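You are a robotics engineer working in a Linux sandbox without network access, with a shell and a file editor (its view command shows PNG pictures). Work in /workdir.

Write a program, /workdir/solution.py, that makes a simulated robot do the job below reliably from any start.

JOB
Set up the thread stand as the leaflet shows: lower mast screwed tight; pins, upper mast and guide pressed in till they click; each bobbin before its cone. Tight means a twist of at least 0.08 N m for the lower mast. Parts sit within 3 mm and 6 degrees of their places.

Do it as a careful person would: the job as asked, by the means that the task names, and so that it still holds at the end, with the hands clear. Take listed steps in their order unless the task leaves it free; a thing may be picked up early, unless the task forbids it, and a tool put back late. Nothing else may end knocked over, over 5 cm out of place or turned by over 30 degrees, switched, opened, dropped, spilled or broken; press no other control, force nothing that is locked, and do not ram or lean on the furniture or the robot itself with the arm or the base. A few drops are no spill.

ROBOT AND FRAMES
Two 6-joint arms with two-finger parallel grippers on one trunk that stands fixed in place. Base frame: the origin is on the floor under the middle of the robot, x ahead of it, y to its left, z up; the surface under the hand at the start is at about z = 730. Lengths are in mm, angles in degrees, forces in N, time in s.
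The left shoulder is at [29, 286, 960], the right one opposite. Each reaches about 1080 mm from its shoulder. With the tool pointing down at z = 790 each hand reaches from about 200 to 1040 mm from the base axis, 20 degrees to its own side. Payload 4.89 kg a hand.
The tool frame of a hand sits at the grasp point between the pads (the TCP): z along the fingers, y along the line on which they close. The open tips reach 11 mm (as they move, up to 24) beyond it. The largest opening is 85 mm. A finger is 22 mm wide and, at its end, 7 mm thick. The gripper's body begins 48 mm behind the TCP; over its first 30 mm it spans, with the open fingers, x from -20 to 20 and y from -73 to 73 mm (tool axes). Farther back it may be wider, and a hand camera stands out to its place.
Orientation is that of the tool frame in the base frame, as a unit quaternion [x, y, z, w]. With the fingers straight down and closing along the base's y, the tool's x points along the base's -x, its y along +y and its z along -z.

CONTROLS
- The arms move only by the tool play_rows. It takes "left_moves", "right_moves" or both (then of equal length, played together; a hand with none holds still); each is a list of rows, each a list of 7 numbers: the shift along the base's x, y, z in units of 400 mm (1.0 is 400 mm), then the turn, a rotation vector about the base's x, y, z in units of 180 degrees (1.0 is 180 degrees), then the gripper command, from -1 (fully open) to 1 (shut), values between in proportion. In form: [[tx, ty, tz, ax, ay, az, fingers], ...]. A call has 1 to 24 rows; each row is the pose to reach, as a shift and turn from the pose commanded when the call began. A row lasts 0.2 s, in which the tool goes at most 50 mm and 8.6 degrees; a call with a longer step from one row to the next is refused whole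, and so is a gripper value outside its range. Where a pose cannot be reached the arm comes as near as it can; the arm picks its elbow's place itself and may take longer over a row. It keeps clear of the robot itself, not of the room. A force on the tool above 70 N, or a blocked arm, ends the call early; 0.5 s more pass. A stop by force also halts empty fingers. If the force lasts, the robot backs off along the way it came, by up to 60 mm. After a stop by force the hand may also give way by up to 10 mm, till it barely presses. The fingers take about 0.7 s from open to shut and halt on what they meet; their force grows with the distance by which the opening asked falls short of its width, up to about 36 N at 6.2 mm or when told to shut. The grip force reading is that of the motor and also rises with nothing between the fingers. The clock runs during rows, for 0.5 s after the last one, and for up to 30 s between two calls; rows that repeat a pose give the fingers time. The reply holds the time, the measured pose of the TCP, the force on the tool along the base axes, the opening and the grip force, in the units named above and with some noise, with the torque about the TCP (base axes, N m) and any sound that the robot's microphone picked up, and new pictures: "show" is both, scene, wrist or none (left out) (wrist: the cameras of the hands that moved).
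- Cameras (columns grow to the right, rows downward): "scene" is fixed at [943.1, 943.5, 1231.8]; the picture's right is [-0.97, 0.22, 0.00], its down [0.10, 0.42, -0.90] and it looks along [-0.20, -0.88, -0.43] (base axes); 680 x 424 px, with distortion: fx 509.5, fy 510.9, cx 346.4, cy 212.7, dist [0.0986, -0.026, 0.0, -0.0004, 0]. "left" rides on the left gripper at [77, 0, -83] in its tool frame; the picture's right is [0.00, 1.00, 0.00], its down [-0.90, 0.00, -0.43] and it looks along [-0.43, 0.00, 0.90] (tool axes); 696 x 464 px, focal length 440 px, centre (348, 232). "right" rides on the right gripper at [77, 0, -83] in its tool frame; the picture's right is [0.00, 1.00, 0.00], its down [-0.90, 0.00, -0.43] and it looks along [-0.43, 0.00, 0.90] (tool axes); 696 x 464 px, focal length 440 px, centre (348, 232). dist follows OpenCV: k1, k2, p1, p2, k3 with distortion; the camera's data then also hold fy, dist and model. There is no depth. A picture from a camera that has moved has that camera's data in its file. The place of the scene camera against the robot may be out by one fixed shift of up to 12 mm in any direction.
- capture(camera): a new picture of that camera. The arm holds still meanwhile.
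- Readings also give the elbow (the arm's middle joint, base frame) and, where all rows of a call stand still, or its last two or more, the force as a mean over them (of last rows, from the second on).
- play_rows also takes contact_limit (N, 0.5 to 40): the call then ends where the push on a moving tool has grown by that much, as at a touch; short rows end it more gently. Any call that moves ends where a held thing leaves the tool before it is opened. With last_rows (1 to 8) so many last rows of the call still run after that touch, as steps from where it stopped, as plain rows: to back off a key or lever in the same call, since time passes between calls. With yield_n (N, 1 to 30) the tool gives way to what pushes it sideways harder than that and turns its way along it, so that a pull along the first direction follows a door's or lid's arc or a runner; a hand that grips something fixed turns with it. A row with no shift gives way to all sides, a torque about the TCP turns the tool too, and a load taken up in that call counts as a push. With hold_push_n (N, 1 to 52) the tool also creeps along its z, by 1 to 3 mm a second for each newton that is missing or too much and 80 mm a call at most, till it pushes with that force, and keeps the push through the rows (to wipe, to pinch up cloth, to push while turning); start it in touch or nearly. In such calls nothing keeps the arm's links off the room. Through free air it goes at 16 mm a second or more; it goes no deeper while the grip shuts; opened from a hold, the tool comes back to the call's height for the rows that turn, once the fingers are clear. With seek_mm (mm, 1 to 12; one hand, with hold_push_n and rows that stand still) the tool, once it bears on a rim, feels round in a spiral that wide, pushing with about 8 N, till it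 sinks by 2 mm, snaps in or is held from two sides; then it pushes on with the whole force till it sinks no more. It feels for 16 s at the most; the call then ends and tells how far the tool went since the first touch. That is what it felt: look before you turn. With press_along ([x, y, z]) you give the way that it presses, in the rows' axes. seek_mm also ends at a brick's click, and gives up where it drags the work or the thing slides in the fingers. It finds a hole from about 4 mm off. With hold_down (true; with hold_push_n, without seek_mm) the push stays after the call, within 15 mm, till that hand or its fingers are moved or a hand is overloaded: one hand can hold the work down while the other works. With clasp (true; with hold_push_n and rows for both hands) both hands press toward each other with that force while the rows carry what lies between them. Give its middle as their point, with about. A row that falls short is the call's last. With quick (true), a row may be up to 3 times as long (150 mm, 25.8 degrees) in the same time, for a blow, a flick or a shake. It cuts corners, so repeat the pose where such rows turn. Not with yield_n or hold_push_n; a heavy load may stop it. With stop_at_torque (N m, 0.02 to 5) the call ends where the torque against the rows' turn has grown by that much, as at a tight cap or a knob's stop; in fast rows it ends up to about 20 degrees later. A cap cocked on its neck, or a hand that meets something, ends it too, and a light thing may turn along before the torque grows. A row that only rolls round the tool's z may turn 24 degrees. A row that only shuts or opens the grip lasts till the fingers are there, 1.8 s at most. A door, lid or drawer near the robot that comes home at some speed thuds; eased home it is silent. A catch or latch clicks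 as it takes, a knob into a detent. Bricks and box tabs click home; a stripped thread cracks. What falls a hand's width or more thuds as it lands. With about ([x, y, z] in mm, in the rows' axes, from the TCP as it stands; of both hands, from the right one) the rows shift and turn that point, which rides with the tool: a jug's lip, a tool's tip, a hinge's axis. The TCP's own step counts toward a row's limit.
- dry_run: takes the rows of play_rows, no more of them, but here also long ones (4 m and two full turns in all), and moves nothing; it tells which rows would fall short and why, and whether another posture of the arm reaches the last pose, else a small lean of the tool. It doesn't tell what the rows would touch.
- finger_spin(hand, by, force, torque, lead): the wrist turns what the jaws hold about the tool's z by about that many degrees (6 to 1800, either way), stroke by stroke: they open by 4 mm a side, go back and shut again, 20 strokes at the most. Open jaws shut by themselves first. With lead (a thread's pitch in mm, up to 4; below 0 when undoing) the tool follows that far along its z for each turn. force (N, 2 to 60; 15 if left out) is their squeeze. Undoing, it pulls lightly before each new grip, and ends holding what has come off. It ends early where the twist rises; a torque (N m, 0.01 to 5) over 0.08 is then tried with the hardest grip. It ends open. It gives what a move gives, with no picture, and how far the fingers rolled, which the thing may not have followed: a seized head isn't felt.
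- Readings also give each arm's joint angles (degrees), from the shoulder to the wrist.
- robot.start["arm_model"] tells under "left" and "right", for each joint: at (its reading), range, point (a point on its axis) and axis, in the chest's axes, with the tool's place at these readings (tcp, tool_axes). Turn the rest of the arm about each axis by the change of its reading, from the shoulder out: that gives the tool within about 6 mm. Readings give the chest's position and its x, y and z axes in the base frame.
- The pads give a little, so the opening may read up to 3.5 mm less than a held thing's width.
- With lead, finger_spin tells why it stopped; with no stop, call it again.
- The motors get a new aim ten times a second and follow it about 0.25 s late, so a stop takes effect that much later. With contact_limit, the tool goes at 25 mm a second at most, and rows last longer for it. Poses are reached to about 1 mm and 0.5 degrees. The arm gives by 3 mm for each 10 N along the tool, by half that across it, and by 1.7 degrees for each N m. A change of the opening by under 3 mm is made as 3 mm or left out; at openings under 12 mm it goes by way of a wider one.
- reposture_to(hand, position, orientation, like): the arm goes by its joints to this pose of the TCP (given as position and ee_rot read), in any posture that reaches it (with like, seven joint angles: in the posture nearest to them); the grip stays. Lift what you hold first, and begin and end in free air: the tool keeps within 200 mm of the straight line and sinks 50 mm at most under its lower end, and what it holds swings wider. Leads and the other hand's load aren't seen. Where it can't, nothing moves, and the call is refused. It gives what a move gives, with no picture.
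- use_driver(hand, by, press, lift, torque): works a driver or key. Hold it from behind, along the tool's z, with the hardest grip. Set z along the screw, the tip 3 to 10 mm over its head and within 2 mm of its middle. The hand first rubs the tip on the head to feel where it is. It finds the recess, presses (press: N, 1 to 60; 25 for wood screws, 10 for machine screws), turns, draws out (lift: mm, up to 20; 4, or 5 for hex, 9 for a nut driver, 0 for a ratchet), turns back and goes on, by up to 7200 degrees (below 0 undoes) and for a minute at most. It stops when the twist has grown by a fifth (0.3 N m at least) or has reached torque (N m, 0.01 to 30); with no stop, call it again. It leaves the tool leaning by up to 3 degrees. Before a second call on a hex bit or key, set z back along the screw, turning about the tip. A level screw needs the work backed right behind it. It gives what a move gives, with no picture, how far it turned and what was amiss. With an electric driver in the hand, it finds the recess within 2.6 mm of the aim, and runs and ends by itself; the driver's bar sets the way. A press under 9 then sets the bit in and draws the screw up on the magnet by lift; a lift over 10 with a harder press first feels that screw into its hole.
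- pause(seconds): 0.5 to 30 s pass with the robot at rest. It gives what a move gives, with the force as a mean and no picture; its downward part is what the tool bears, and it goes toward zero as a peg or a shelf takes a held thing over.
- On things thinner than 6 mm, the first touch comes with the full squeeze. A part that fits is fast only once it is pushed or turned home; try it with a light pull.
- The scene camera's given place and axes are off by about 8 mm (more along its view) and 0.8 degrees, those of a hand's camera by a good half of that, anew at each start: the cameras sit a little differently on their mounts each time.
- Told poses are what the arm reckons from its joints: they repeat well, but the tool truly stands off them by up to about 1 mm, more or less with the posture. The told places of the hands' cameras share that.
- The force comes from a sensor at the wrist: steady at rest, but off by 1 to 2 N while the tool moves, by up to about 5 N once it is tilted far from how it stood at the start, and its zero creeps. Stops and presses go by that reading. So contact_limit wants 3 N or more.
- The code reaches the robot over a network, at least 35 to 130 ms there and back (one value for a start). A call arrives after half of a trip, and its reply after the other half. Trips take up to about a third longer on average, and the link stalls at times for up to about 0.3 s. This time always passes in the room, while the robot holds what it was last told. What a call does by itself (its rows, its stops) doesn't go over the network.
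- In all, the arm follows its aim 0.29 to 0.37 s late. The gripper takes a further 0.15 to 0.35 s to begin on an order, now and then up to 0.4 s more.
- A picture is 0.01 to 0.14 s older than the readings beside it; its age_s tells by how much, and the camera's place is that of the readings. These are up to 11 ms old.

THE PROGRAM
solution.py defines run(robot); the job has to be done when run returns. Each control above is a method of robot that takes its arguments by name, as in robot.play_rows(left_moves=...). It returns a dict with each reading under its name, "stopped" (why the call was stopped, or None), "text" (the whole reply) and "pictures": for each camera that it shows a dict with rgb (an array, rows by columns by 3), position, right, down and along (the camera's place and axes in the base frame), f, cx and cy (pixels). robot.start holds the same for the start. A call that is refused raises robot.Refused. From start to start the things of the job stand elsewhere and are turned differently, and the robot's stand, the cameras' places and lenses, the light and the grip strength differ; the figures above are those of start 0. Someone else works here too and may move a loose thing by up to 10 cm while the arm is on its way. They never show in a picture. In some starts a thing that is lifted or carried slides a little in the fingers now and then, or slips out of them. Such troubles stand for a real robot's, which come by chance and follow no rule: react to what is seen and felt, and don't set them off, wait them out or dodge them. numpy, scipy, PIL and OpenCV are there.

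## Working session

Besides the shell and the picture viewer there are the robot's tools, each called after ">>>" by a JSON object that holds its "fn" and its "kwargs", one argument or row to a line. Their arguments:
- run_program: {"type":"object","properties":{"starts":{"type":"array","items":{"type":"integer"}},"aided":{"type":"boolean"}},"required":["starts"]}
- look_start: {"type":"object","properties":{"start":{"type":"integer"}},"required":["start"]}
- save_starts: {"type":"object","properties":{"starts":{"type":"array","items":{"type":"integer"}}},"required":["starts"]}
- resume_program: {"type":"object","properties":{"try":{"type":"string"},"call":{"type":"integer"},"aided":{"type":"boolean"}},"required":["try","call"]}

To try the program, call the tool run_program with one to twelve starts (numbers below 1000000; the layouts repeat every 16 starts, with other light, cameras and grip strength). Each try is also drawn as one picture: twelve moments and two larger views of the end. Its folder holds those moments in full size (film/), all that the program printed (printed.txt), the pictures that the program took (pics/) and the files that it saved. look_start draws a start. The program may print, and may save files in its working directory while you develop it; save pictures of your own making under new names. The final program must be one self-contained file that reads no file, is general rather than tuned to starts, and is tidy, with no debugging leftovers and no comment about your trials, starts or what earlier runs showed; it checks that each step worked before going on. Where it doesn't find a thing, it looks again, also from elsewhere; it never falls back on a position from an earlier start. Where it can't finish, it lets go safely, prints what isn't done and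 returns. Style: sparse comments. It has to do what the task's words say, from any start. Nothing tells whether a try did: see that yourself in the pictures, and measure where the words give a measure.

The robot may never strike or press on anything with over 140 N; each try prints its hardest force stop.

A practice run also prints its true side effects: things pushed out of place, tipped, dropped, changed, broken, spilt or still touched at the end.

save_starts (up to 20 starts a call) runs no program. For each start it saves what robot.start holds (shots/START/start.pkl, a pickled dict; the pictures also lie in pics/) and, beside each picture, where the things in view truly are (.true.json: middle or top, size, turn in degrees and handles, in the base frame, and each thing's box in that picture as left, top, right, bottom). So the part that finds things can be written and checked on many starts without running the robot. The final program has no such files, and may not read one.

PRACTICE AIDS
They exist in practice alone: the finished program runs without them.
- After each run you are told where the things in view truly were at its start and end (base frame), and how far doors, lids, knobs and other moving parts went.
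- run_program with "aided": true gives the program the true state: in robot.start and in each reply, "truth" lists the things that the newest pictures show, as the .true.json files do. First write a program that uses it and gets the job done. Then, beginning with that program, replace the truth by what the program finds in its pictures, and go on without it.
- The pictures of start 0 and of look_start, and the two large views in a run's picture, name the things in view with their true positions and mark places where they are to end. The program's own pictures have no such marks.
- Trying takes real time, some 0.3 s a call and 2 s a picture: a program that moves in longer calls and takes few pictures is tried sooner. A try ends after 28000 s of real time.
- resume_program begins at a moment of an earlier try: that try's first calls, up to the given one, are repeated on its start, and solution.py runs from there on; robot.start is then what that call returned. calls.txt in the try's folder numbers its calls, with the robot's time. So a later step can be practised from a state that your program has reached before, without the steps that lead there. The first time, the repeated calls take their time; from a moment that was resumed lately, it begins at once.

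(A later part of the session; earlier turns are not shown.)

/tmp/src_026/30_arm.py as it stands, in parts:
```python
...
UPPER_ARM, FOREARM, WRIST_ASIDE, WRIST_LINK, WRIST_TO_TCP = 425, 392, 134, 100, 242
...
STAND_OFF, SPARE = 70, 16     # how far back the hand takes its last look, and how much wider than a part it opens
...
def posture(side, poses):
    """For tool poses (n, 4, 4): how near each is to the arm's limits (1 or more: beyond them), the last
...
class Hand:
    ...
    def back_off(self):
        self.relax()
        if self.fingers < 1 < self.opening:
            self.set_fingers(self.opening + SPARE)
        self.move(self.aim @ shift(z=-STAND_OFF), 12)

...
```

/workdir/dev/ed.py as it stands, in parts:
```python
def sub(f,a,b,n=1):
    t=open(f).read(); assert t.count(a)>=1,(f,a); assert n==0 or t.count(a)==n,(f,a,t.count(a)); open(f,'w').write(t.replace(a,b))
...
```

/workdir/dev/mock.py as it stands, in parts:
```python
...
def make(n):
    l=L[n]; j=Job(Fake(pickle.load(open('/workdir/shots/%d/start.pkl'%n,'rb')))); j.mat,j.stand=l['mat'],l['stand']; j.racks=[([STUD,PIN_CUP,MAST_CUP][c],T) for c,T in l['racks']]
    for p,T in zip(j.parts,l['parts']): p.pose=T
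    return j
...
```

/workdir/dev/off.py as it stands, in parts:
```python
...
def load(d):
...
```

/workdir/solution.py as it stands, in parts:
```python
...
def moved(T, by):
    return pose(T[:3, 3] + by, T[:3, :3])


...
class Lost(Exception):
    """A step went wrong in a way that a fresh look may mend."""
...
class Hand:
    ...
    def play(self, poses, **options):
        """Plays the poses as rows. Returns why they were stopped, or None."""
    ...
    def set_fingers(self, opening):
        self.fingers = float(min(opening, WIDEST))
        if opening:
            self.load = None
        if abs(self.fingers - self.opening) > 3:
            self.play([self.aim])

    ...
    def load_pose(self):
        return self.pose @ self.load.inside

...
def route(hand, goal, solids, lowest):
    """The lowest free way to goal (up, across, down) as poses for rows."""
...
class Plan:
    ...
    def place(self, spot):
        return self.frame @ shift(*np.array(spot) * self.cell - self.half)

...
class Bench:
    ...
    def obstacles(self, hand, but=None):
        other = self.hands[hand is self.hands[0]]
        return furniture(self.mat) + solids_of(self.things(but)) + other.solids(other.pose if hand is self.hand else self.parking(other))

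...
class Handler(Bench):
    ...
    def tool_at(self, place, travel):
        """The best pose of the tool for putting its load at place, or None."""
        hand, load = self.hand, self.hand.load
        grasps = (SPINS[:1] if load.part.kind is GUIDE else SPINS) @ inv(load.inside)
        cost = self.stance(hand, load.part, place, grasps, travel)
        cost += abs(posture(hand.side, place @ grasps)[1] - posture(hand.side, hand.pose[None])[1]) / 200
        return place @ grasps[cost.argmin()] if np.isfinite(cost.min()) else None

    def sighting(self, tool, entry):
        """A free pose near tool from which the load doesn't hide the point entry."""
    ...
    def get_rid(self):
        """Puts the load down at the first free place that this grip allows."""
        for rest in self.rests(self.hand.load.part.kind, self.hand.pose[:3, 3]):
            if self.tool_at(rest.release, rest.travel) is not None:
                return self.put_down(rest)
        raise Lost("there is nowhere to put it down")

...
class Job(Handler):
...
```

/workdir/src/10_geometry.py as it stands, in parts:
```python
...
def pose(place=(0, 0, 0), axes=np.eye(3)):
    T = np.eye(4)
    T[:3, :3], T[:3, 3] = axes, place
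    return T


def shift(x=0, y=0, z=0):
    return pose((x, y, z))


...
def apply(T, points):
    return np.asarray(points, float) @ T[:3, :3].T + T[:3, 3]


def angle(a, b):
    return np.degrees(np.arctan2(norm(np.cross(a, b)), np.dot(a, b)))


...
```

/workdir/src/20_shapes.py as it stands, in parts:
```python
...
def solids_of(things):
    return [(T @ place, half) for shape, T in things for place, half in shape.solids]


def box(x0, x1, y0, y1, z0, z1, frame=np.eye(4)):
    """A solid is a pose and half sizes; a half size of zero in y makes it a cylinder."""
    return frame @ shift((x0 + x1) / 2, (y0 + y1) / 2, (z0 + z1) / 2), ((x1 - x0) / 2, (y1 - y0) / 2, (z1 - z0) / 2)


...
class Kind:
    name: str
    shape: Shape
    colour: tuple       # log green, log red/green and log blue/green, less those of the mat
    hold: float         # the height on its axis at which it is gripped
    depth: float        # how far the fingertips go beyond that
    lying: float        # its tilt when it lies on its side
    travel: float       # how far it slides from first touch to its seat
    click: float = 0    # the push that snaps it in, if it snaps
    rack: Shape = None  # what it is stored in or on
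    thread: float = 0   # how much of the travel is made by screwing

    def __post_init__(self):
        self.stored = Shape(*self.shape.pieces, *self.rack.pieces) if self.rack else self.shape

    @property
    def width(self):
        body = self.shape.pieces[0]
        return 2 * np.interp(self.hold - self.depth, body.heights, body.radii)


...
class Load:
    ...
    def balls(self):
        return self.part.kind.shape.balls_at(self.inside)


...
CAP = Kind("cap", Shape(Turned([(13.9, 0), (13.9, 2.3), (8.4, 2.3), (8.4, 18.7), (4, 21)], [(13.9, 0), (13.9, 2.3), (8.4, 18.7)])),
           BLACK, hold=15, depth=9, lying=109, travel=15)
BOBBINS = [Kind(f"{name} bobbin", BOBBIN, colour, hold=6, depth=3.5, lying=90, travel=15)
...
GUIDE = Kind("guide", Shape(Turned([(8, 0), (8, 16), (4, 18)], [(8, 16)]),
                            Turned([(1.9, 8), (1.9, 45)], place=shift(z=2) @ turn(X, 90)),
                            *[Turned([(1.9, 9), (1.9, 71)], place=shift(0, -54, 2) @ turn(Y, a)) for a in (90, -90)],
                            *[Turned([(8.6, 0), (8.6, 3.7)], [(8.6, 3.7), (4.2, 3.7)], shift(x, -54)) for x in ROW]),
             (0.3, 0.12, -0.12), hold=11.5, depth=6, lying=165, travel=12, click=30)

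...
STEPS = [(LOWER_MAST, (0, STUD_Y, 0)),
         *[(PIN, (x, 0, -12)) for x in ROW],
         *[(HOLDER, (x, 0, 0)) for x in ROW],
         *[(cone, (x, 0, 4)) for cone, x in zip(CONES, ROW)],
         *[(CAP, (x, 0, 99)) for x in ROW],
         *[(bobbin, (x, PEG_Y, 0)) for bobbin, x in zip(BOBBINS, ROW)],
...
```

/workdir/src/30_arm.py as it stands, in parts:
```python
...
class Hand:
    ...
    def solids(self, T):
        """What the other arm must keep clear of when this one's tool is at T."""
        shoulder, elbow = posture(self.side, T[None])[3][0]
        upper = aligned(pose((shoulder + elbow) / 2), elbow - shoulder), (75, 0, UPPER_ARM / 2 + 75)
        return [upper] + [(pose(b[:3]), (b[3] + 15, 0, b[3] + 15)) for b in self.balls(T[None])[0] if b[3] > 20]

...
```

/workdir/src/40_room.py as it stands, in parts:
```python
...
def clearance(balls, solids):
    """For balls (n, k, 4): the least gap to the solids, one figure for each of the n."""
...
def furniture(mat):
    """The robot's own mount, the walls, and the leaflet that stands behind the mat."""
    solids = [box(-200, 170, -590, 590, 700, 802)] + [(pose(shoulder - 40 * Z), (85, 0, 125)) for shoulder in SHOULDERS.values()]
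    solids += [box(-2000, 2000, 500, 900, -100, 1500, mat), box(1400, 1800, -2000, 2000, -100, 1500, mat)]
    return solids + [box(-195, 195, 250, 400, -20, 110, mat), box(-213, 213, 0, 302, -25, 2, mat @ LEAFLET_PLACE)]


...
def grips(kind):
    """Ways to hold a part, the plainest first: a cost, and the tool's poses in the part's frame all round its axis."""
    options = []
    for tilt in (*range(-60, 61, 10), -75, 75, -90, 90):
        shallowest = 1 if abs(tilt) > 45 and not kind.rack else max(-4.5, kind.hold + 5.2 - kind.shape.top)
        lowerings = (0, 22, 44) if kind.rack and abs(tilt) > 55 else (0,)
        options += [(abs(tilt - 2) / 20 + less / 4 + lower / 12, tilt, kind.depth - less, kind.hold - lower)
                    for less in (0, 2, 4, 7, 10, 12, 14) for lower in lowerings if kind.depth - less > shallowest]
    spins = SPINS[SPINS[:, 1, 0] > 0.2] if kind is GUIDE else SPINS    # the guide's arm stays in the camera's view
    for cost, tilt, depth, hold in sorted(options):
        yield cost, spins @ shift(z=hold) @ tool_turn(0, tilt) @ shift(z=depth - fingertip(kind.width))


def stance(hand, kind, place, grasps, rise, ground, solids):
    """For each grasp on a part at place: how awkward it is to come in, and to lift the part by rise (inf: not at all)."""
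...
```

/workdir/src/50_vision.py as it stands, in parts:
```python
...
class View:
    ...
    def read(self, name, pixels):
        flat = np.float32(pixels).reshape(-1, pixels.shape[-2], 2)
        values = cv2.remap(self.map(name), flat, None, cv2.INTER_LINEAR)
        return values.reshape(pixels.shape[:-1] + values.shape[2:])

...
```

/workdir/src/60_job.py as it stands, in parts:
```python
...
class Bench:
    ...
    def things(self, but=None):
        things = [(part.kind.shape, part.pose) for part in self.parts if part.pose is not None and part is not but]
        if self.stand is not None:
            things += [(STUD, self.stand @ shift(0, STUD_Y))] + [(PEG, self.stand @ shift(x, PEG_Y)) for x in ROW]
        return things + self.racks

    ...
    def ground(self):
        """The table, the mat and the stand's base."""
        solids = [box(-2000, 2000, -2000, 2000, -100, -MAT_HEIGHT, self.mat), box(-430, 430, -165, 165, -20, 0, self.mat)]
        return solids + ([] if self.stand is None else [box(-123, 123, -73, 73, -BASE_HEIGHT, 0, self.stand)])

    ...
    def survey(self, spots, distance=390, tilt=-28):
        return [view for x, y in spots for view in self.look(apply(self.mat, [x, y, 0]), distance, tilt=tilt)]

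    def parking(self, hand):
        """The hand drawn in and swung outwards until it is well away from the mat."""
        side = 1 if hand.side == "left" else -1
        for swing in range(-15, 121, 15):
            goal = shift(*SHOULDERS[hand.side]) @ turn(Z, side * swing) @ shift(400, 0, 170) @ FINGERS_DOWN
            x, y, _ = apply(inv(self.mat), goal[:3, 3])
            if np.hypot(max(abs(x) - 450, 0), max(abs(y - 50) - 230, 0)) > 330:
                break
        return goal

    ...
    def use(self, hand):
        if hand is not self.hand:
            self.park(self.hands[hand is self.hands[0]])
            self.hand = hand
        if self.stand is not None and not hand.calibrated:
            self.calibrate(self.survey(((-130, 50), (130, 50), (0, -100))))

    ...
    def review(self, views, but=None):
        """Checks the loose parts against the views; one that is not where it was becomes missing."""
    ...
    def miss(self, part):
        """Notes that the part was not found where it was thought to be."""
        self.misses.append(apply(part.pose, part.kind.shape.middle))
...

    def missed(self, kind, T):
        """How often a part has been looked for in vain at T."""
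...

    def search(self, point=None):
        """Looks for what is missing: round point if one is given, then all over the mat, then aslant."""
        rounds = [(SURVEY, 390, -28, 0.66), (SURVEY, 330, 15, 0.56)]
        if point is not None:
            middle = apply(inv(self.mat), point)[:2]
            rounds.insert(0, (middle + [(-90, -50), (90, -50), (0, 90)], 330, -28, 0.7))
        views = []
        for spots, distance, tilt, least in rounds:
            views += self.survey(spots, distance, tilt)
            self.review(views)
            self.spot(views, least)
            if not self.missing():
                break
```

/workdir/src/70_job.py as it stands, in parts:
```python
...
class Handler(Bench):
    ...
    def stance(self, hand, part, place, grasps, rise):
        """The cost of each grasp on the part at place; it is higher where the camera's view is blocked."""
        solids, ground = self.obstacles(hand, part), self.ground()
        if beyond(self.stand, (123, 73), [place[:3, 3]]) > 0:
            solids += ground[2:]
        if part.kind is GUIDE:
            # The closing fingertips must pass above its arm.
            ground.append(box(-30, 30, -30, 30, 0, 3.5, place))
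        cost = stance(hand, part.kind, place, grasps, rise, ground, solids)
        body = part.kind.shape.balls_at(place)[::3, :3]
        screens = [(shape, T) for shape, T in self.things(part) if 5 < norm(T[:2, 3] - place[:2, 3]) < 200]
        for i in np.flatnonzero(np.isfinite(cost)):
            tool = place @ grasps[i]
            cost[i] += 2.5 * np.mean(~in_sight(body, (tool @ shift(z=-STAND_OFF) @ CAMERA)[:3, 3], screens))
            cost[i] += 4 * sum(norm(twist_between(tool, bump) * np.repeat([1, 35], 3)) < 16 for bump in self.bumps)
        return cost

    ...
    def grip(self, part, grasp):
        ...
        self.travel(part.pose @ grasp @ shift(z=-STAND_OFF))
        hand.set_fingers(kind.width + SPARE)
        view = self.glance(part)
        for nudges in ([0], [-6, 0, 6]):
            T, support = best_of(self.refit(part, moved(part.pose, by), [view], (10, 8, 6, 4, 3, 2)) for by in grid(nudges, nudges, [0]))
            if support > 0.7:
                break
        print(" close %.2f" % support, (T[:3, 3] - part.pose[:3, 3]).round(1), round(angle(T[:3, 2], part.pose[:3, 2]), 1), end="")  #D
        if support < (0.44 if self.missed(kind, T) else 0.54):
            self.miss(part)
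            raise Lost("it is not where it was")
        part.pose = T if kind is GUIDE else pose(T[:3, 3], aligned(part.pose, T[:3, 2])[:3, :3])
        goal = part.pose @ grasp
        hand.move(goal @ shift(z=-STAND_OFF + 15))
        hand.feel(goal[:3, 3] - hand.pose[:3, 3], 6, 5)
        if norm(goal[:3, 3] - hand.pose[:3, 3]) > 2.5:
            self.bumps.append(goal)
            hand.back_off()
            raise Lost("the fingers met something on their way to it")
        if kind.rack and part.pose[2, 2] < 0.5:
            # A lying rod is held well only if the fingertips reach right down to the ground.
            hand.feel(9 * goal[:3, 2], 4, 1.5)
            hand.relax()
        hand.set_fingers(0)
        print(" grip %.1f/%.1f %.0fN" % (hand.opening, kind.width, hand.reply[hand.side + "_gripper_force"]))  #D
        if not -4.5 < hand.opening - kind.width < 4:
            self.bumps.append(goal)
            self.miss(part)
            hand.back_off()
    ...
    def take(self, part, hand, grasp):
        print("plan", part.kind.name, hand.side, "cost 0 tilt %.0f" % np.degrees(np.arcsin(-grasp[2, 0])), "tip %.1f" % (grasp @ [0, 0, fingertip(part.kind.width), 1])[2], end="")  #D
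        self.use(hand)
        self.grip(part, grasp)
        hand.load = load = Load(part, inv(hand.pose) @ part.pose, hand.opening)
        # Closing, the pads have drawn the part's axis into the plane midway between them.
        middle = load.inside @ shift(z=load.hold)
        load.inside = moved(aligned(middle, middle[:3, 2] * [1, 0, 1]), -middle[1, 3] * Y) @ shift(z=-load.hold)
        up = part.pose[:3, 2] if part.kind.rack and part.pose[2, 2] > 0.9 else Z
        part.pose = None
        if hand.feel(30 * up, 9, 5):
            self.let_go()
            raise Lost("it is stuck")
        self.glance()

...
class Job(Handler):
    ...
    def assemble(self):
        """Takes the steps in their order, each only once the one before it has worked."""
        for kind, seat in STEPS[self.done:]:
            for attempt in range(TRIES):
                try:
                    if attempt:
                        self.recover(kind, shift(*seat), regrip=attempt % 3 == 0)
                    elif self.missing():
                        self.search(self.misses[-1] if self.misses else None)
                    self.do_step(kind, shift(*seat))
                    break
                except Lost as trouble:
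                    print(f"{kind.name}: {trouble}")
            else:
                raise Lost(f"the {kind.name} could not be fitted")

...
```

```bash
cd /workdir; cat dev/ed.py; cat > /tmp/e.py <<'E'
exec(open('/workdir/dev/ed.py').read())
sub(S,'''    thread: float = 0   # how much of the travel is made by screwing
''','''    thread: float = 0   # how much of the travel is made by screwing
    brim: float = 0     # the height of a flange or arm that the closing fingertips must pass above
''')
sub(S,"lying=109, travel=15)","lying=109, travel=15, brim=2.3)")
sub(S,"travel=12, click=30)","travel=12, click=30, brim=3.5)")
sub(J,'''        if part.kind is GUIDE:
            # The closing fingertips must pass above its arm.
            ground.append(box(-30, 30, -30, 30, 0, 3.5, place))
''','''        if part.kind.brim:
            ground.append(box(-30, 30, -30, 30, 0, part.kind.brim, place))
''')
sub(R,'''        lowerings = (0, 22, 44) if kind.rack and abs(tilt) > 55 else (0,)
        options += [(abs(tilt - 2) / 20 + less / 4 + lower / 12,''','''        lowerings = (0,) if abs(tilt) < 55 else (0, 22, 44) if kind.rack else (0, -3) if kind.brim else (0,)
        options += [(abs(tilt - 2) / 20 + less / 4 + abs(lower) / 12,''')
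sub(A,"(75, 0, UPPER_ARM / 2 + 75)","(110, 0, UPPER_ARM / 2 + 110)")
sub(A,"(b[3] + 15, 0, b[3] + 15)","(b[3] + 45, 0, b[3] + 45)")
sub(B,"230, 0)) > 330:","230, 0)) > 500:")
sub(J,"(0.44 if self.missed(kind, T) else 0.54)","(0.44 if self.missed(kind, T) else 0.52)")
sub(J,'''            self.bumps.append(goal)
            self.miss(part)
            hand.back_off()
''','''            self.bumps.append(goal)
            if support < 0.75 or hand.opening < kind.width:
                self.miss(part)
            hand.back_off()
''')
sub(B,'''            views += self.survey(spots, distance, tilt)
            self.review(views)
''','''            views += self.survey(spots, distance, tilt)
            if not views:
                continue
            self.review(views)
''')
sub(J,'''    except Lost as trouble:
        print(f"Stopped''','''    except (Lost, robot.Refused) as trouble:
        print(f"Stopped''')
E
python3 /tmp/e.py; cat dev/mock2.py; cat dev/mock.py
```

```text
def sub(f,a,b,n=1):
    t=open(f).read(); assert t.count(a)>=1,(f,a); assert n==0 or t.count(a)==n,(f,a,t.count(a)); open(f,'w').write(t.replace(a,b))
G,S,A,R,V,B,J=['/workdir/src/%s.py'%s for s in ('10_geometry','20_shapes','30_arm','40_room','50_vision','60_job','70_job')]
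"""mock2.py layout step... : lays that step's part on its side at several places and mocks the step"""
exec(open('/workdir/dev/mock.py').read().replace("__name__=='__main__'","0"))
n=int(sys.argv[1]); rng=np.random.default_rng(n)
for step in map(int,sys.argv[2:]):
  for rep in range(4):
    j=make(n)
    for p,(k,s) in list(zip(j.parts,STEPS))[:step]: p.pose,p.seated=j.stand@shift(*s),True
    kind,seat=STEPS[step]; p=j.parts[step]
    for q in j.parts[step+1:]:
        if q.kind is kind: q.pose=None
    p.pose=None
    while p.pose is None:
        T=moved(resting(kind.shape,kind.lying,15,0)[rng.integers(24)],apply(j.mat,[rng.uniform(-330,330),rng.uniform(-140,120),0]))
        if clearance(kind.shape.balls_at(T)[None],solids_of(j.things())+j.ground()[2:])[0]>5: p.pose=T
    j.missing=lambda:[]
    o=io.StringIO(); t=time.process_time(); at=apply(inv(j.mat),T[:3,3]).round()
    with contextlib.redirect_stdout(o):
        try: j.use(j.hands[0]); j.do_step(kind,shift(*seat))
        except Lost as e: print('FAILED:',e)
    o=o.getvalue()
    print(n,kind.name,at,'cpu%.0f'%(time.process_time()-t),' '.join(a[0]+b for a,c,b in re.findall(r'(left|right) cost (\S+) tilt (\S+)',o)),sorted(set(re.findall(r'[a-zA-Z ]+: .*',o))),flush=True)
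"""kinematic dry run of the planning: mock.py layout..."""
exec(open('/workdir/dev/off.py').read())
import io,contextlib,re
L=pickle.load(open('/workdir/dev/layouts.pkl','rb'))
class Fake:
    class Refused(Exception): pass
    def __init__(s,start):
        s.start=start; s.t=0; s.P={d:pose(start[d+'_position'],Rotation.from_quat(start[d+'_ee_rot']).as_matrix()) for d in SHOULDERS}; s.w={d:85 for d in SHOULDERS}; s.width=0
    def reply(s):
        o=dict(stopped=None,text='heard: snap',time_s=s.t); o['fingers rolled']=0
        for d,T in s.P.items(): o.update({d+'_position':T[:3,3],d+'_ee_rot':Rotation.from_matrix(T[:3,:3]).as_quat(),d+'_opening':s.w[d],d+'_gripper_force':0,d+'_ft_force':0})
        return o
    def play_rows(s,**k):
        for d in SHOULDERS:
            if rows:=k.get(d+'_moves'):
                R=np.array(rows); s.P[d]=twisted(s.P[d],R[-1,:6]*np.repeat([400,np.pi],3)); w=(1-R[-1,6])/2*85; s.w[d]=w if w else s.width
                st=np.diff(np.vstack([np.zeros(3),R[:,:3]*400]),axis=0); assert norm(st,axis=1).max()<50
                s.t+=.6+(np.maximum(norm(st,axis=1)/25,.2).sum() if 'contact_limit' in k else .2*len(rows))
        return s.reply()
    def finger_spin(s,**k): s.t+=100; return {**s.reply(),'stopped':'torque'}
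Hand.snap=lambda h:None
Job.refit=lambda j,p,T,*a:(setattr(j.robot,'width',p.kind.width),(T,1))[1]
Job.check_load=lambda j,v:None
Job.check_stand=Job.shows=lambda *a:True
Job.lean=lambda *a:np.zeros(3)
Job.calibrate=lambda j,v:setattr(j.hand,'calibrated',True)
TRIES=2
Job.search=Job.review=Job.find_stand=lambda *a:None
def make(n):
    l=L[n]; j=Job(Fake(pickle.load(open('/workdir/shots/%d/start.pkl'%n,'rb')))); j.mat,j.stand=l['mat'],l['stand']; j.racks=[([STUD,PIN_CUP,MAST_CUP][c],T) for c,T in l['racks']]
    for p,T in zip(j.parts,l['parts']): p.pose=T
    return j
if __name__=='__main__':
  for n in map(int,sys.argv[1:]):
    j=make(n); o=io.StringIO(); t=time.process_time()
    with contextlib.redirect_stdout(o):
        try: j.use(j.hands[0]); j.assemble(); j.withdraw()
        except Lost as e: print('FAILED:',e)
    o=o.getvalue()
    print(n,'t%.0f cpu%.0f'%(j.robot.t,time.process_time()-t),' '.join(a[0]+b+('!%s'%c if float(c)>4 else '') for a,c,b in re.findall(r'(left|right) cost (\S+) tilt (\S+)',o)),sorted(set(re.findall(r'[a-zA-Z ]+: .*',o))))
```

```bash
cd /workdir; export OMP_NUM_THREADS=1 OPENBLAS_NUM_THREADS=1; (python3 dev/mock.py 0 1 2 3 4 5 6 7 > /tmp/m1.txt 2>&1 &  python3 dev/mock.py 8 9 10 11 12 13 14 15 > /tmp/m2.txt 2>&1; wait); cat /tmp/m1.txt /tmp/m2.txt
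```

```text
0 t499 cpu49 l0 l20 l30 l40 l30 l30 l30 l0 l0 l10 l0 l0 l0 l10 l10 l10 l0 l0 []
1 t511 cpu58 l0 l0 l0 l0 l30 l20 l30 l0 l10 l0 l0 l0 l-60 l10 l10 l0 l0 l0 []
2 t518 cpu61 l0 l0 l0 l0 l30 l20 l30 l10 l0 l0 l0 l0 l-60 l10 l10 l0 l0 l0 []
3 t364 cpu50 l10 l30 l30 l40 l30 l30 l30 l10 l10 l10 l0 l0 l10 ['FAILED: the red bobbin could not be fitted', 'red bobbin: there is no way to take it']
4 t514 cpu54 l0 l0 l0 l0 l30 l-75 l30 l0 l0 l0 l0 l0 l-30 l10 l10 l0 l0 l0 []
5 t496 cpu41 l10 l30 l40 l50 l30 l30 l30 l0 l30 l20 l0 l0 l0 l-10 l10 l10 l10 l0 []
6 t498 cpu56 l0 l0 l0 l0 l30 l20 l30 l0 l0 l0 l0 l0 l-10 l10 l10 l0 l0 l0 []
7 t499 cpu57 l0 l0 l0 l0 l30 l20 l30 l10 l0 l0 l0 l0 l10 l10 l10 l0 l0 l0 []
8 t493 cpu44 l10 l30 l30 l40 l30 l30 l30 l10 l30 l10 l0 l0 l0 l10 l10 l10 l10 l0 []
9 t498 cpu43 l0 l30 l30 l50 l30 l30 l30 l0 l0 l10 l0 l0 l0 l-10 l10 l10 l10 l0 []
10 t502 cpu46 l0 l20 l30 l40 l30 l30 l30 l20 l20 l10 l0 l0 l0 l10 l10 l10 l0 l0 []
11 t506 cpu59 l0 l0 l0 l0 l30 l20 l30 l0 l0 l0 l0 l10 l20 l10 l10 l0 l0 l0 []
12 t515 cpu53 l0 l0 l0 l0 l30 l30 l30 l0 l0 l0 l10 l0 l-10 l10 l10 l0 l0 l0 []
13 t569 cpu53 l10 l30 l30 l40 l30 l-30 l30 r-75 r10 r0 r40 r10 r0 r0 r10 l10 l10 l10 l0 []
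14 t498 cpu54 l0 l0 l0 l0 l30 l20 l30 l10 l0 l0 l0 l0 l10 l10 l10 l0 l0 l0 []
15 t496 cpu54 l0 l0 l0 l0 l30 l20 l30 l0 l0 l0 l0 l10 l10 l10 l10 l0 l0 l0 []
```

```bash
cd /workdir; cat > /tmp/a.py <<'E'
exec(open('/workdir/dev/mock.py').read().replace("__name__=='__main__'","0"))
j=make(3); step=13
for p,(k,s) in list(zip(j.parts,STEPS))[:step]: p.pose,p.seated=j.stand@shift(*s),True
j.use(j.hands[0]); p=j.parts[step]; kind=p.kind
print(p.pose[:3,3].round(),apply(inv(j.mat),p.pose[:3,3]).round(),angle(p.pose[:3,2],Z))
for q in j.parts[step+1:]: print(q.kind.name,apply(inv(j.mat),q.pose[:3,3]).round())
print([(apply(inv(j.mat),T[:3,3]).round()) for s,T in j.racks])
for hand in j.hands:
    for cost,gr in list(grips(kind))[:40]:
        take=j.stance(hand,p,p.pose,gr,25); put=j.stance(hand,p,j.stand@shift(*STEPS[step][1]),gr,15)
        print(hand.side,round(cost,2),'tilt %.0f'%np.degrees(np.arcsin(-gr[0][2,0])),take.min().round(1),put.min().round(1))
E
python3 /tmp/a.py 2>&1 | head -100
```

```text
[979. 172. 739.] [-217.   89.   -0.] 0.002561387819882947
cream bobbin [122.  89.   0.]
teal bobbin [-10. 106.   0.]
upper mast [330.  99.   1.]
guide [ 306. -102.    0.]
[array([275., 109.,   1.]), array([330.,  99.,   1.]), array([-251.,  117.,    1.]), array([-306.,  117.,    1.]), array([-196.,  117.,    0.])]
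left 0.1 tilt 0 inf 2.2
left 0.4 tilt 10 inf inf
left 0.6 tilt -10 inf inf
left 0.6 tilt 0 inf 1.9
left 0.9 tilt 10 inf 1.1
left 0.9 tilt 20 inf inf
left 1.1 tilt -20 inf inf
left 1.1 tilt -10 inf 1.1
left 1.4 tilt 20 inf inf
left 1.4 tilt 30 inf inf
left 1.6 tilt -30 inf inf
left 1.6 tilt -20 inf inf
left 1.9 tilt 30 inf inf
left 1.9 tilt 40 inf inf
left 2.1 tilt -40 inf inf
left 2.1 tilt -30 inf inf
left 2.4 tilt 40 inf inf
left 2.4 tilt 50 inf inf
left 2.6 tilt -50 inf inf
left 2.6 tilt -40 inf inf
left 2.9 tilt 50 inf inf
left 2.9 tilt 60 inf inf
left 3.1 tilt -60 inf inf
left 3.1 tilt -50 inf inf
left 3.4 tilt 60 inf inf
left 3.6 tilt -60 inf inf
left 3.65 tilt 75 inf inf
left 3.85 tilt -75 inf inf
left 4.15 tilt 75 inf inf
left 4.35 tilt -75 inf inf
left 4.4 tilt 90 inf inf
left 4.6 tilt -90 inf inf
left 4.9 tilt 90 inf inf
left 5.1 tilt -90 inf inf
right 0.1 tilt 0 inf inf
right 0.4 tilt 10 inf inf
right 0.6 tilt -10 inf inf
right 0.6 tilt 0 inf inf
right 0.9 tilt 10 inf 2.5
right 0.9 tilt 20 inf inf
right 1.1 tilt -20 inf inf
right 1.1 tilt -10 inf 2.5
right 1.4 tilt 20 inf inf
right 1.4 tilt 30 inf inf
right 1.6 tilt -30 inf inf
right 1.6 tilt -20 inf inf
right 1.9 tilt 30 inf inf
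right 1.9 tilt 40 inf inf
right 2.1 tilt -40 inf inf
right 2.1 tilt -30 inf inf
right 2.4 tilt 40 inf inf
right 2.4 tilt 50 inf inf
right 2.6 tilt -50 inf inf
right 2.6 tilt -40 inf inf
right 2.9 tilt 50 inf inf
right 2.9 tilt 60 inf inf
right 3.1 tilt -60 inf inf
right 3.1 tilt -50 inf inf
right 3.4 tilt 60 inf inf
right 3.6 tilt -60 inf inf
right 3.65 tilt 75 inf inf
right 3.85 tilt -75 inf inf
right 4.15 tilt 75 inf inf
right 4.35 tilt -75 inf inf
right 4.4 tilt 90 inf inf
right 4.6 tilt -90 inf inf
right 4.9 tilt 90 inf inf
right 5.1 tilt -90 inf inf
```

```bash
cd /workdir; grep "plan red bobbin" runs/027_start83/printed.txt runs/*start35/printed.txt runs/*start67/printed.txt | cut -c1-200; cat > /tmp/a.py <<'E'
exec(open('/workdir/dev/mock.py').read().replace("__name__=='__main__'","0"))
j=make(3); step=13
for p,(k,s) in list(zip(j.parts,STEPS))[:step]: p.pose,p.seated=j.stand@shift(*s),True
j.use(j.hands[0]); p=j.parts[step]; kind=p.kind; hand=j.hand
for cost,gr in list(grips(kind))[:12]:
    tools=p.pose@gr
    poses = np.array([tools @ shift(z=-d) for d in np.linspace(0, STAND_OFF, 4)] + [shift(z=h) @ tools for h in (12, 35)])
    strain = posture(hand.side, poses.reshape(-1, 4, 4))[0].reshape(len(poses), -1).max(0)
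    B=hand.balls(poses.reshape(-1, 4, 4), kind.width + SPARE)
    g1=clearance(B, furniture(j.mat)).reshape(len(poses), -1).min(0)
    g2=clearance(B, solids_of(j.things(p))).reshape(len(poses), -1).min(0)
    g3=clearance(hand.balls(tools,kind.width+SPARE),j.ground())
    print('tilt %.0f'%np.degrees(np.arcsin(-gr[0][2,0])),'ground',g3.min().round(1)); 
    print('  strain',(strain*100).round().astype(int)); print('  furn  ',g1.round().astype(int)); print('  things',g2.round().astype(int))
E
python3 /tmp/a.py 2>&1 | head -100
```

```text
runs/027_start83/printed.txt:plan red bobbin left cost 3.3 tilt 20 tip 6.5 [v67 c251] close 0.90 [-0.5  0.4  0. ] 0.0 grip 19.5/19.5 37N
tilt 0 ground 3.5
  strain [153 153 153 153 153 153 153 153 153 153 153 153 153 153 153 153 153 153 153 153 153 153 153 153]
  furn   [54 54 60 60 60 60 60 60 60 59 56 54 54 54 60 60 51 43 41 48 60 59 56 54]
  things [ 0  5  3  2  2  4  6  0 -5 -7 -7 -5  0  5  3  2  2  4  6  0 -5 -7 -7 -5]
tilt 10 ground 1.6
  strain [195 175 153 131 114 101  91  85  83  86  93 103 117 135 156 178 198 214 227 235 237 234 226 212]
  furn   [54 57 60 60 60 60 60 60 60 60 58 56 53 51 52 42 28 19 16 29 53 54 51 51]
  things [-1  5  2  2  3  6  6  0 -3 -7 -7 -7 -2  2  5  2  2  3  3 -1 -6 -7 -7 -3]
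tilt -10 ground 1.6
  strain [117 135 156 178 198 214 227 235 237 234 226 212 195 175 153 131 114 101  91  85 110 101  93 103]
  furn   [53 51 52 60 60 59 58 60 59 54 51 51 54 57 60 60 60 60 60 60 60 60 58 56]
  things [-2  2  5  2  2  3  3 -1 -6 -7 -7 -3 -1  5  2  2  3  6  6  0 -3 -7 -7 -7]
tilt 0 ground 5.5
  strain [153 153 153 153 153 153 153 153 153 153 153 153 153 153 153 153 153 153 153 153 153 153 153 153]
  furn   [55 55 60 60 60 60 60 60 60 60 57 55 55 55 60 60 52 44 42 49 60 60 57 55]
  things [ 0  5  3  2  2  4  6  0 -5 -7 -7 -5  0  5  3  2  2  4  6  0 -5 -7 -7 -5]
tilt 10 ground 3.6
  strain [196 175 153 131 114 101  91  85  83  86  93 103 117 135 157 178 198 215 228 236 238 235 227 213]
  furn   [55 58 60 60 60 60 60 60 60 60 59 57 54 52 53 43 29 20 17 30 54 55 52 52]
  things [ 0  5  2  2  3  6  6  0 -3 -7 -7 -7 -2  3  5  2  2  2  3 -2 -7 -7 -7 -3]
tilt 20 ground -0.1
  strain [240 200 157 115  84  58  39  28  25  31  44  65  91 121 163 205 244 277 301 317 322 316 299 274]
  furn   [55 60 60 60 60 60 60 60 60 60 59 57 51 48 44 23  6 -4 -7 18 48 47 46 49]
  things [-1  2  1  3  3  6  6  0 -3 -6 -7 -8 -4 -1  4  3  2  0  0 -4 -8 -7 -6 -3]
tilt -20 ground -0.1
  strain [ 91 121 163 205 244 277 301 317 322 316 299 274 240 200 157 115  84  58  39  36 110 101  44  65]
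  furn   [51 48 45 50 44 39 38 42 52 47 46 49 55 60 60 60 60 60 60 60 60 60 59 57]
  things [-4 -1  4  3  2  0  0 -4 -8 -7 -6 -3 -1  2  1  3  3  6  6  0 -3 -6 -7 -8]
tilt -10 ground 3.6
  strain [117 135 157 178 198 215 228 236 238 235 227 213 196 175 153 131 114 101  91  85 110 101  93 103]
  furn   [54 52 53 60 60 59 59 60 60 55 52 52 55 58 60 60 60 60 60 60 60 60 59 57]
  things [-2  3  5  2  2  2  3 -2 -7 -7 -7 -3  0  5  2  2  3  6  6  0 -3 -7 -7 -7]
tilt 20 ground 1.8
  strain [241 200 157 115  84  58  38  27  24  30  43  64  91 121 163 206 245 278 303 318 323 317 301 275]
  furn   [56 60 60 60 60 60 60 60 60 60 60 58 52 48 45 23  7 -4 -7 18 49 48 46 50]
  things [ 0  2  1  2  4  7  7  1 -3 -5 -7 -8 -4 -1  4  3  2  1  0 -4 -8 -7 -6 -2]
tilt 30 ground -1.7
  strain [286 228 164 103  58  21   0   0   0   0   5  34  70 113 173 234 291 338 374 396 403 395 372 335]
  furn   [ 60  60  60  60  60  60  60  60  60  60  60  57  49  41  28   4 -14 -26 -17  17  39  35  39  48]
  things [  0  -1   0   2   4   7   7   0  -3 -16  -7  -9  -6  -3   1   3   2  -1  -3  -6  -9  -7  -5  -3]
tilt -30 ground -1.7
  strain [ 70 113 173 234 291 338 374 396 403 395 372 335 286 228 164 103  58  21   0  38 111 103  29  34]
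  furn   [49 41 35 34 14  3  2 24 39 35 39 48 60 60 60 60 60 60 60 60 60 60 60 57]
  things [-6 -3  1  3  2 -1 -3 -6 -9 -7 -5 -3  0 -1  0  2  4  7  7  0 -3 -4 -7 -9]
tilt -20 ground 1.8
  strain [ 91 121 163 206 245 278 303 318 323 317 301 275 241 200 157 115  84  58  38  36 110 101  43  64]
  furn   [52 48 46 51 45 39 38 42 53 48 46 50 56 60 60 60 60 60 60 60 60 60 60 58]
  things [-4 -1  4  3  2  1  0 -4 -8 -7 -6 -2  0  2  1  2  4  7  7  1 -3 -5 -7 -8]
```

```bash
cd /workdir; cat > /tmp/e.py <<'E'
exec(open('/workdir/dev/ed.py').read())
sub(R,'''    options = []
    for tilt in (*range(-60, 61, 10), -75, 75, -90, 90):
        shallowest = 1 if abs(tilt) > 45 and not kind.rack else max(-4.5, kind.hold + 5.2 - kind.shape.top)
''','''    body, options = kind.shape.pieces[0], []
    shoulder = body.heights[body.radii > kind.width / 4].max()
    for tilt in (*range(-60, 61, 10), -75, 75, -90, 90):
        shallowest = 1 if abs(tilt) > 45 and not kind.rack else max(-4.5, kind.hold + 3.2 - shoulder)
''')
sub(R,'''                    for less in (0, 2, 4, 7, 10, 12, 14) for lower''','''                    for less in ((0, 2, 3, 4, 5) if kind.depth < 7 else (0, 2, 4, 7, 10, 12, 14)) for lower''')
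E
python3 /tmp/e.py; sed -n '/^def grips/,/^def stance/p' src/40_room.py;  export OMP_NUM_THREADS=1 OPENBLAS_NUM_THREADS=1; (python3 dev/mock.py 3 > /tmp/m1.txt 2>&1 &  python3 dev/mock2.py 3 12 > /tmp/m2.txt 2>&1; wait); cat /tmp/m1.txt /tmp/m2.txt
```

```text
def grips(kind):
    """Ways to hold a part, the plainest first: a cost, and the tool's poses in the part's frame all round its axis."""
    body, options = kind.shape.pieces[0], []
    shoulder = body.heights[body.radii > kind.width / 4].max()
    for tilt in (*range(-60, 61, 10), -75, 75, -90, 90):
        shallowest = 1 if abs(tilt) > 45 and not kind.rack else max(-4.5, kind.hold + 3.2 - shoulder)
        lowerings = (0,) if abs(tilt) < 55 else (0, 22, 44) if kind.rack else (0, -3) if kind.brim else (0,)
        options += [(abs(tilt - 2) / 20 + less / 4 + abs(lower) / 12, tilt, kind.depth - less, kind.hold - lower)
                    for less in ((0, 2, 3, 4, 5) if kind.depth < 7 else (0, 2, 4, 7, 10, 12, 14)) for lower in lowerings if kind.depth - less > shallowest]
    spins = SPINS[SPINS[:, 1, 0] > 0.2] if kind is GUIDE else SPINS    # the guide's arm stays in the camera's view
    for cost, tilt, depth, hold in sorted(options):
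        yield cost, spins @ shift(z=hold) @ tool_turn(0, tilt) @ shift(z=depth - fingertip(kind.width))


def stance(hand, kind, place, grasps, rise, ground, solids):
3 t493 cpu51 l10 l30 l30 l40 l30 l30 l30 l10 l10 l10 l0 l0 l10 l20 l20 l10 l10 l0 []
3 cap [-182.   74.   14.] cpu16 l90 l0 []
3 cap [ 165. -108.   14.] cpu3 l75 []
3 cap [-149.   36.   14.] cpu28  ['FAILED: there is no way to take it']
3 cap [303. -65.  14.] cpu4 l75 []
```

```bash
cd /workdir; cat > dev/slip.py <<'E'

# ---- dev tail: lets some parts fall on their way, to practise the recovery
_DR={}
TRIES=6
_ins=Job.insert
def _ins2(j,seat):
    hand=j.hand
    if not _DR:
        rng=np.random.default_rng(int(j.robot.start['pictures']['left']['rgb'].sum())); _DR['rng']=rng
        _DR['steps']={int(rng.choice(s)) for s in DROPS}; print('DROPS',_DR['steps'])
    if j.done in _DR['steps']:
        _DR['steps'].discard(j.done); rng=_DR['rng']; load=hand.load; place=j.stand@seat; travel=load.part.kind.travel
        tool=j.tool_at(place,travel)
        poses=route(hand,j.sighting(moved(tool,(travel+10)*Z),place[:3,3]+travel*Z),j.ground()+j.obstacles(hand),0)
        far=[norm(T[:3,3]-hand.aim[:3,3]) for T in poses]
        n=int(np.searchsorted(np.maximum.accumulate(far),rng.uniform(*FAR)))+1
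        hand.play(poses[:min(n,len(poses)-2)])
        print(' DROP',load.part.kind.name,apply(inv(j.mat),hand.load_pose()[:3,3]).round())
        hand.set_fingers(load.width+10); hand.play([hand.aim]*2)
        raise Lost('dropped on purpose')
    return _ins(j,seat)
Job.insert=_ins2
_asm=Job.assemble
def _asm2(j):
    while j.done<18:
        try: _asm(j)
        except Lost as e:
            print('SKIP',e)
            if j.done in (0,1,2,3,16,17): raise
            if j.hand.load: j.get_rid()
            kind=STEPS[j.done][0]; p=min((p for p in j.parts if p.kind is kind and not p.seated),key=lambda p:p.pose is not None)
            p.seated=True
            if p.pose is None: p.pose=j.mat@shift(0,0,-300)
Job.assemble=_asm2
DROPS=[(0,1,2,3),(7,8,9),(16,17)]
FAR=(20,200)
E
cat dev/build.sh; dev/build.sh dev/rec.py dev/slip.py; python3 -c "import ast;ast.parse(open('solution.py').read())"
```

```text
#!/bin/bash
# with tails: keeps the lines marked #D; without: the final program
cd /workdir
if [ $# -gt 0 ]; then cat src/*.py "$@" > solution.py; else cat src/*.py | grep -v '#D$' > solution.py; fi
python3 -c "import ast;ast.parse(open('solution.py').read())"
```

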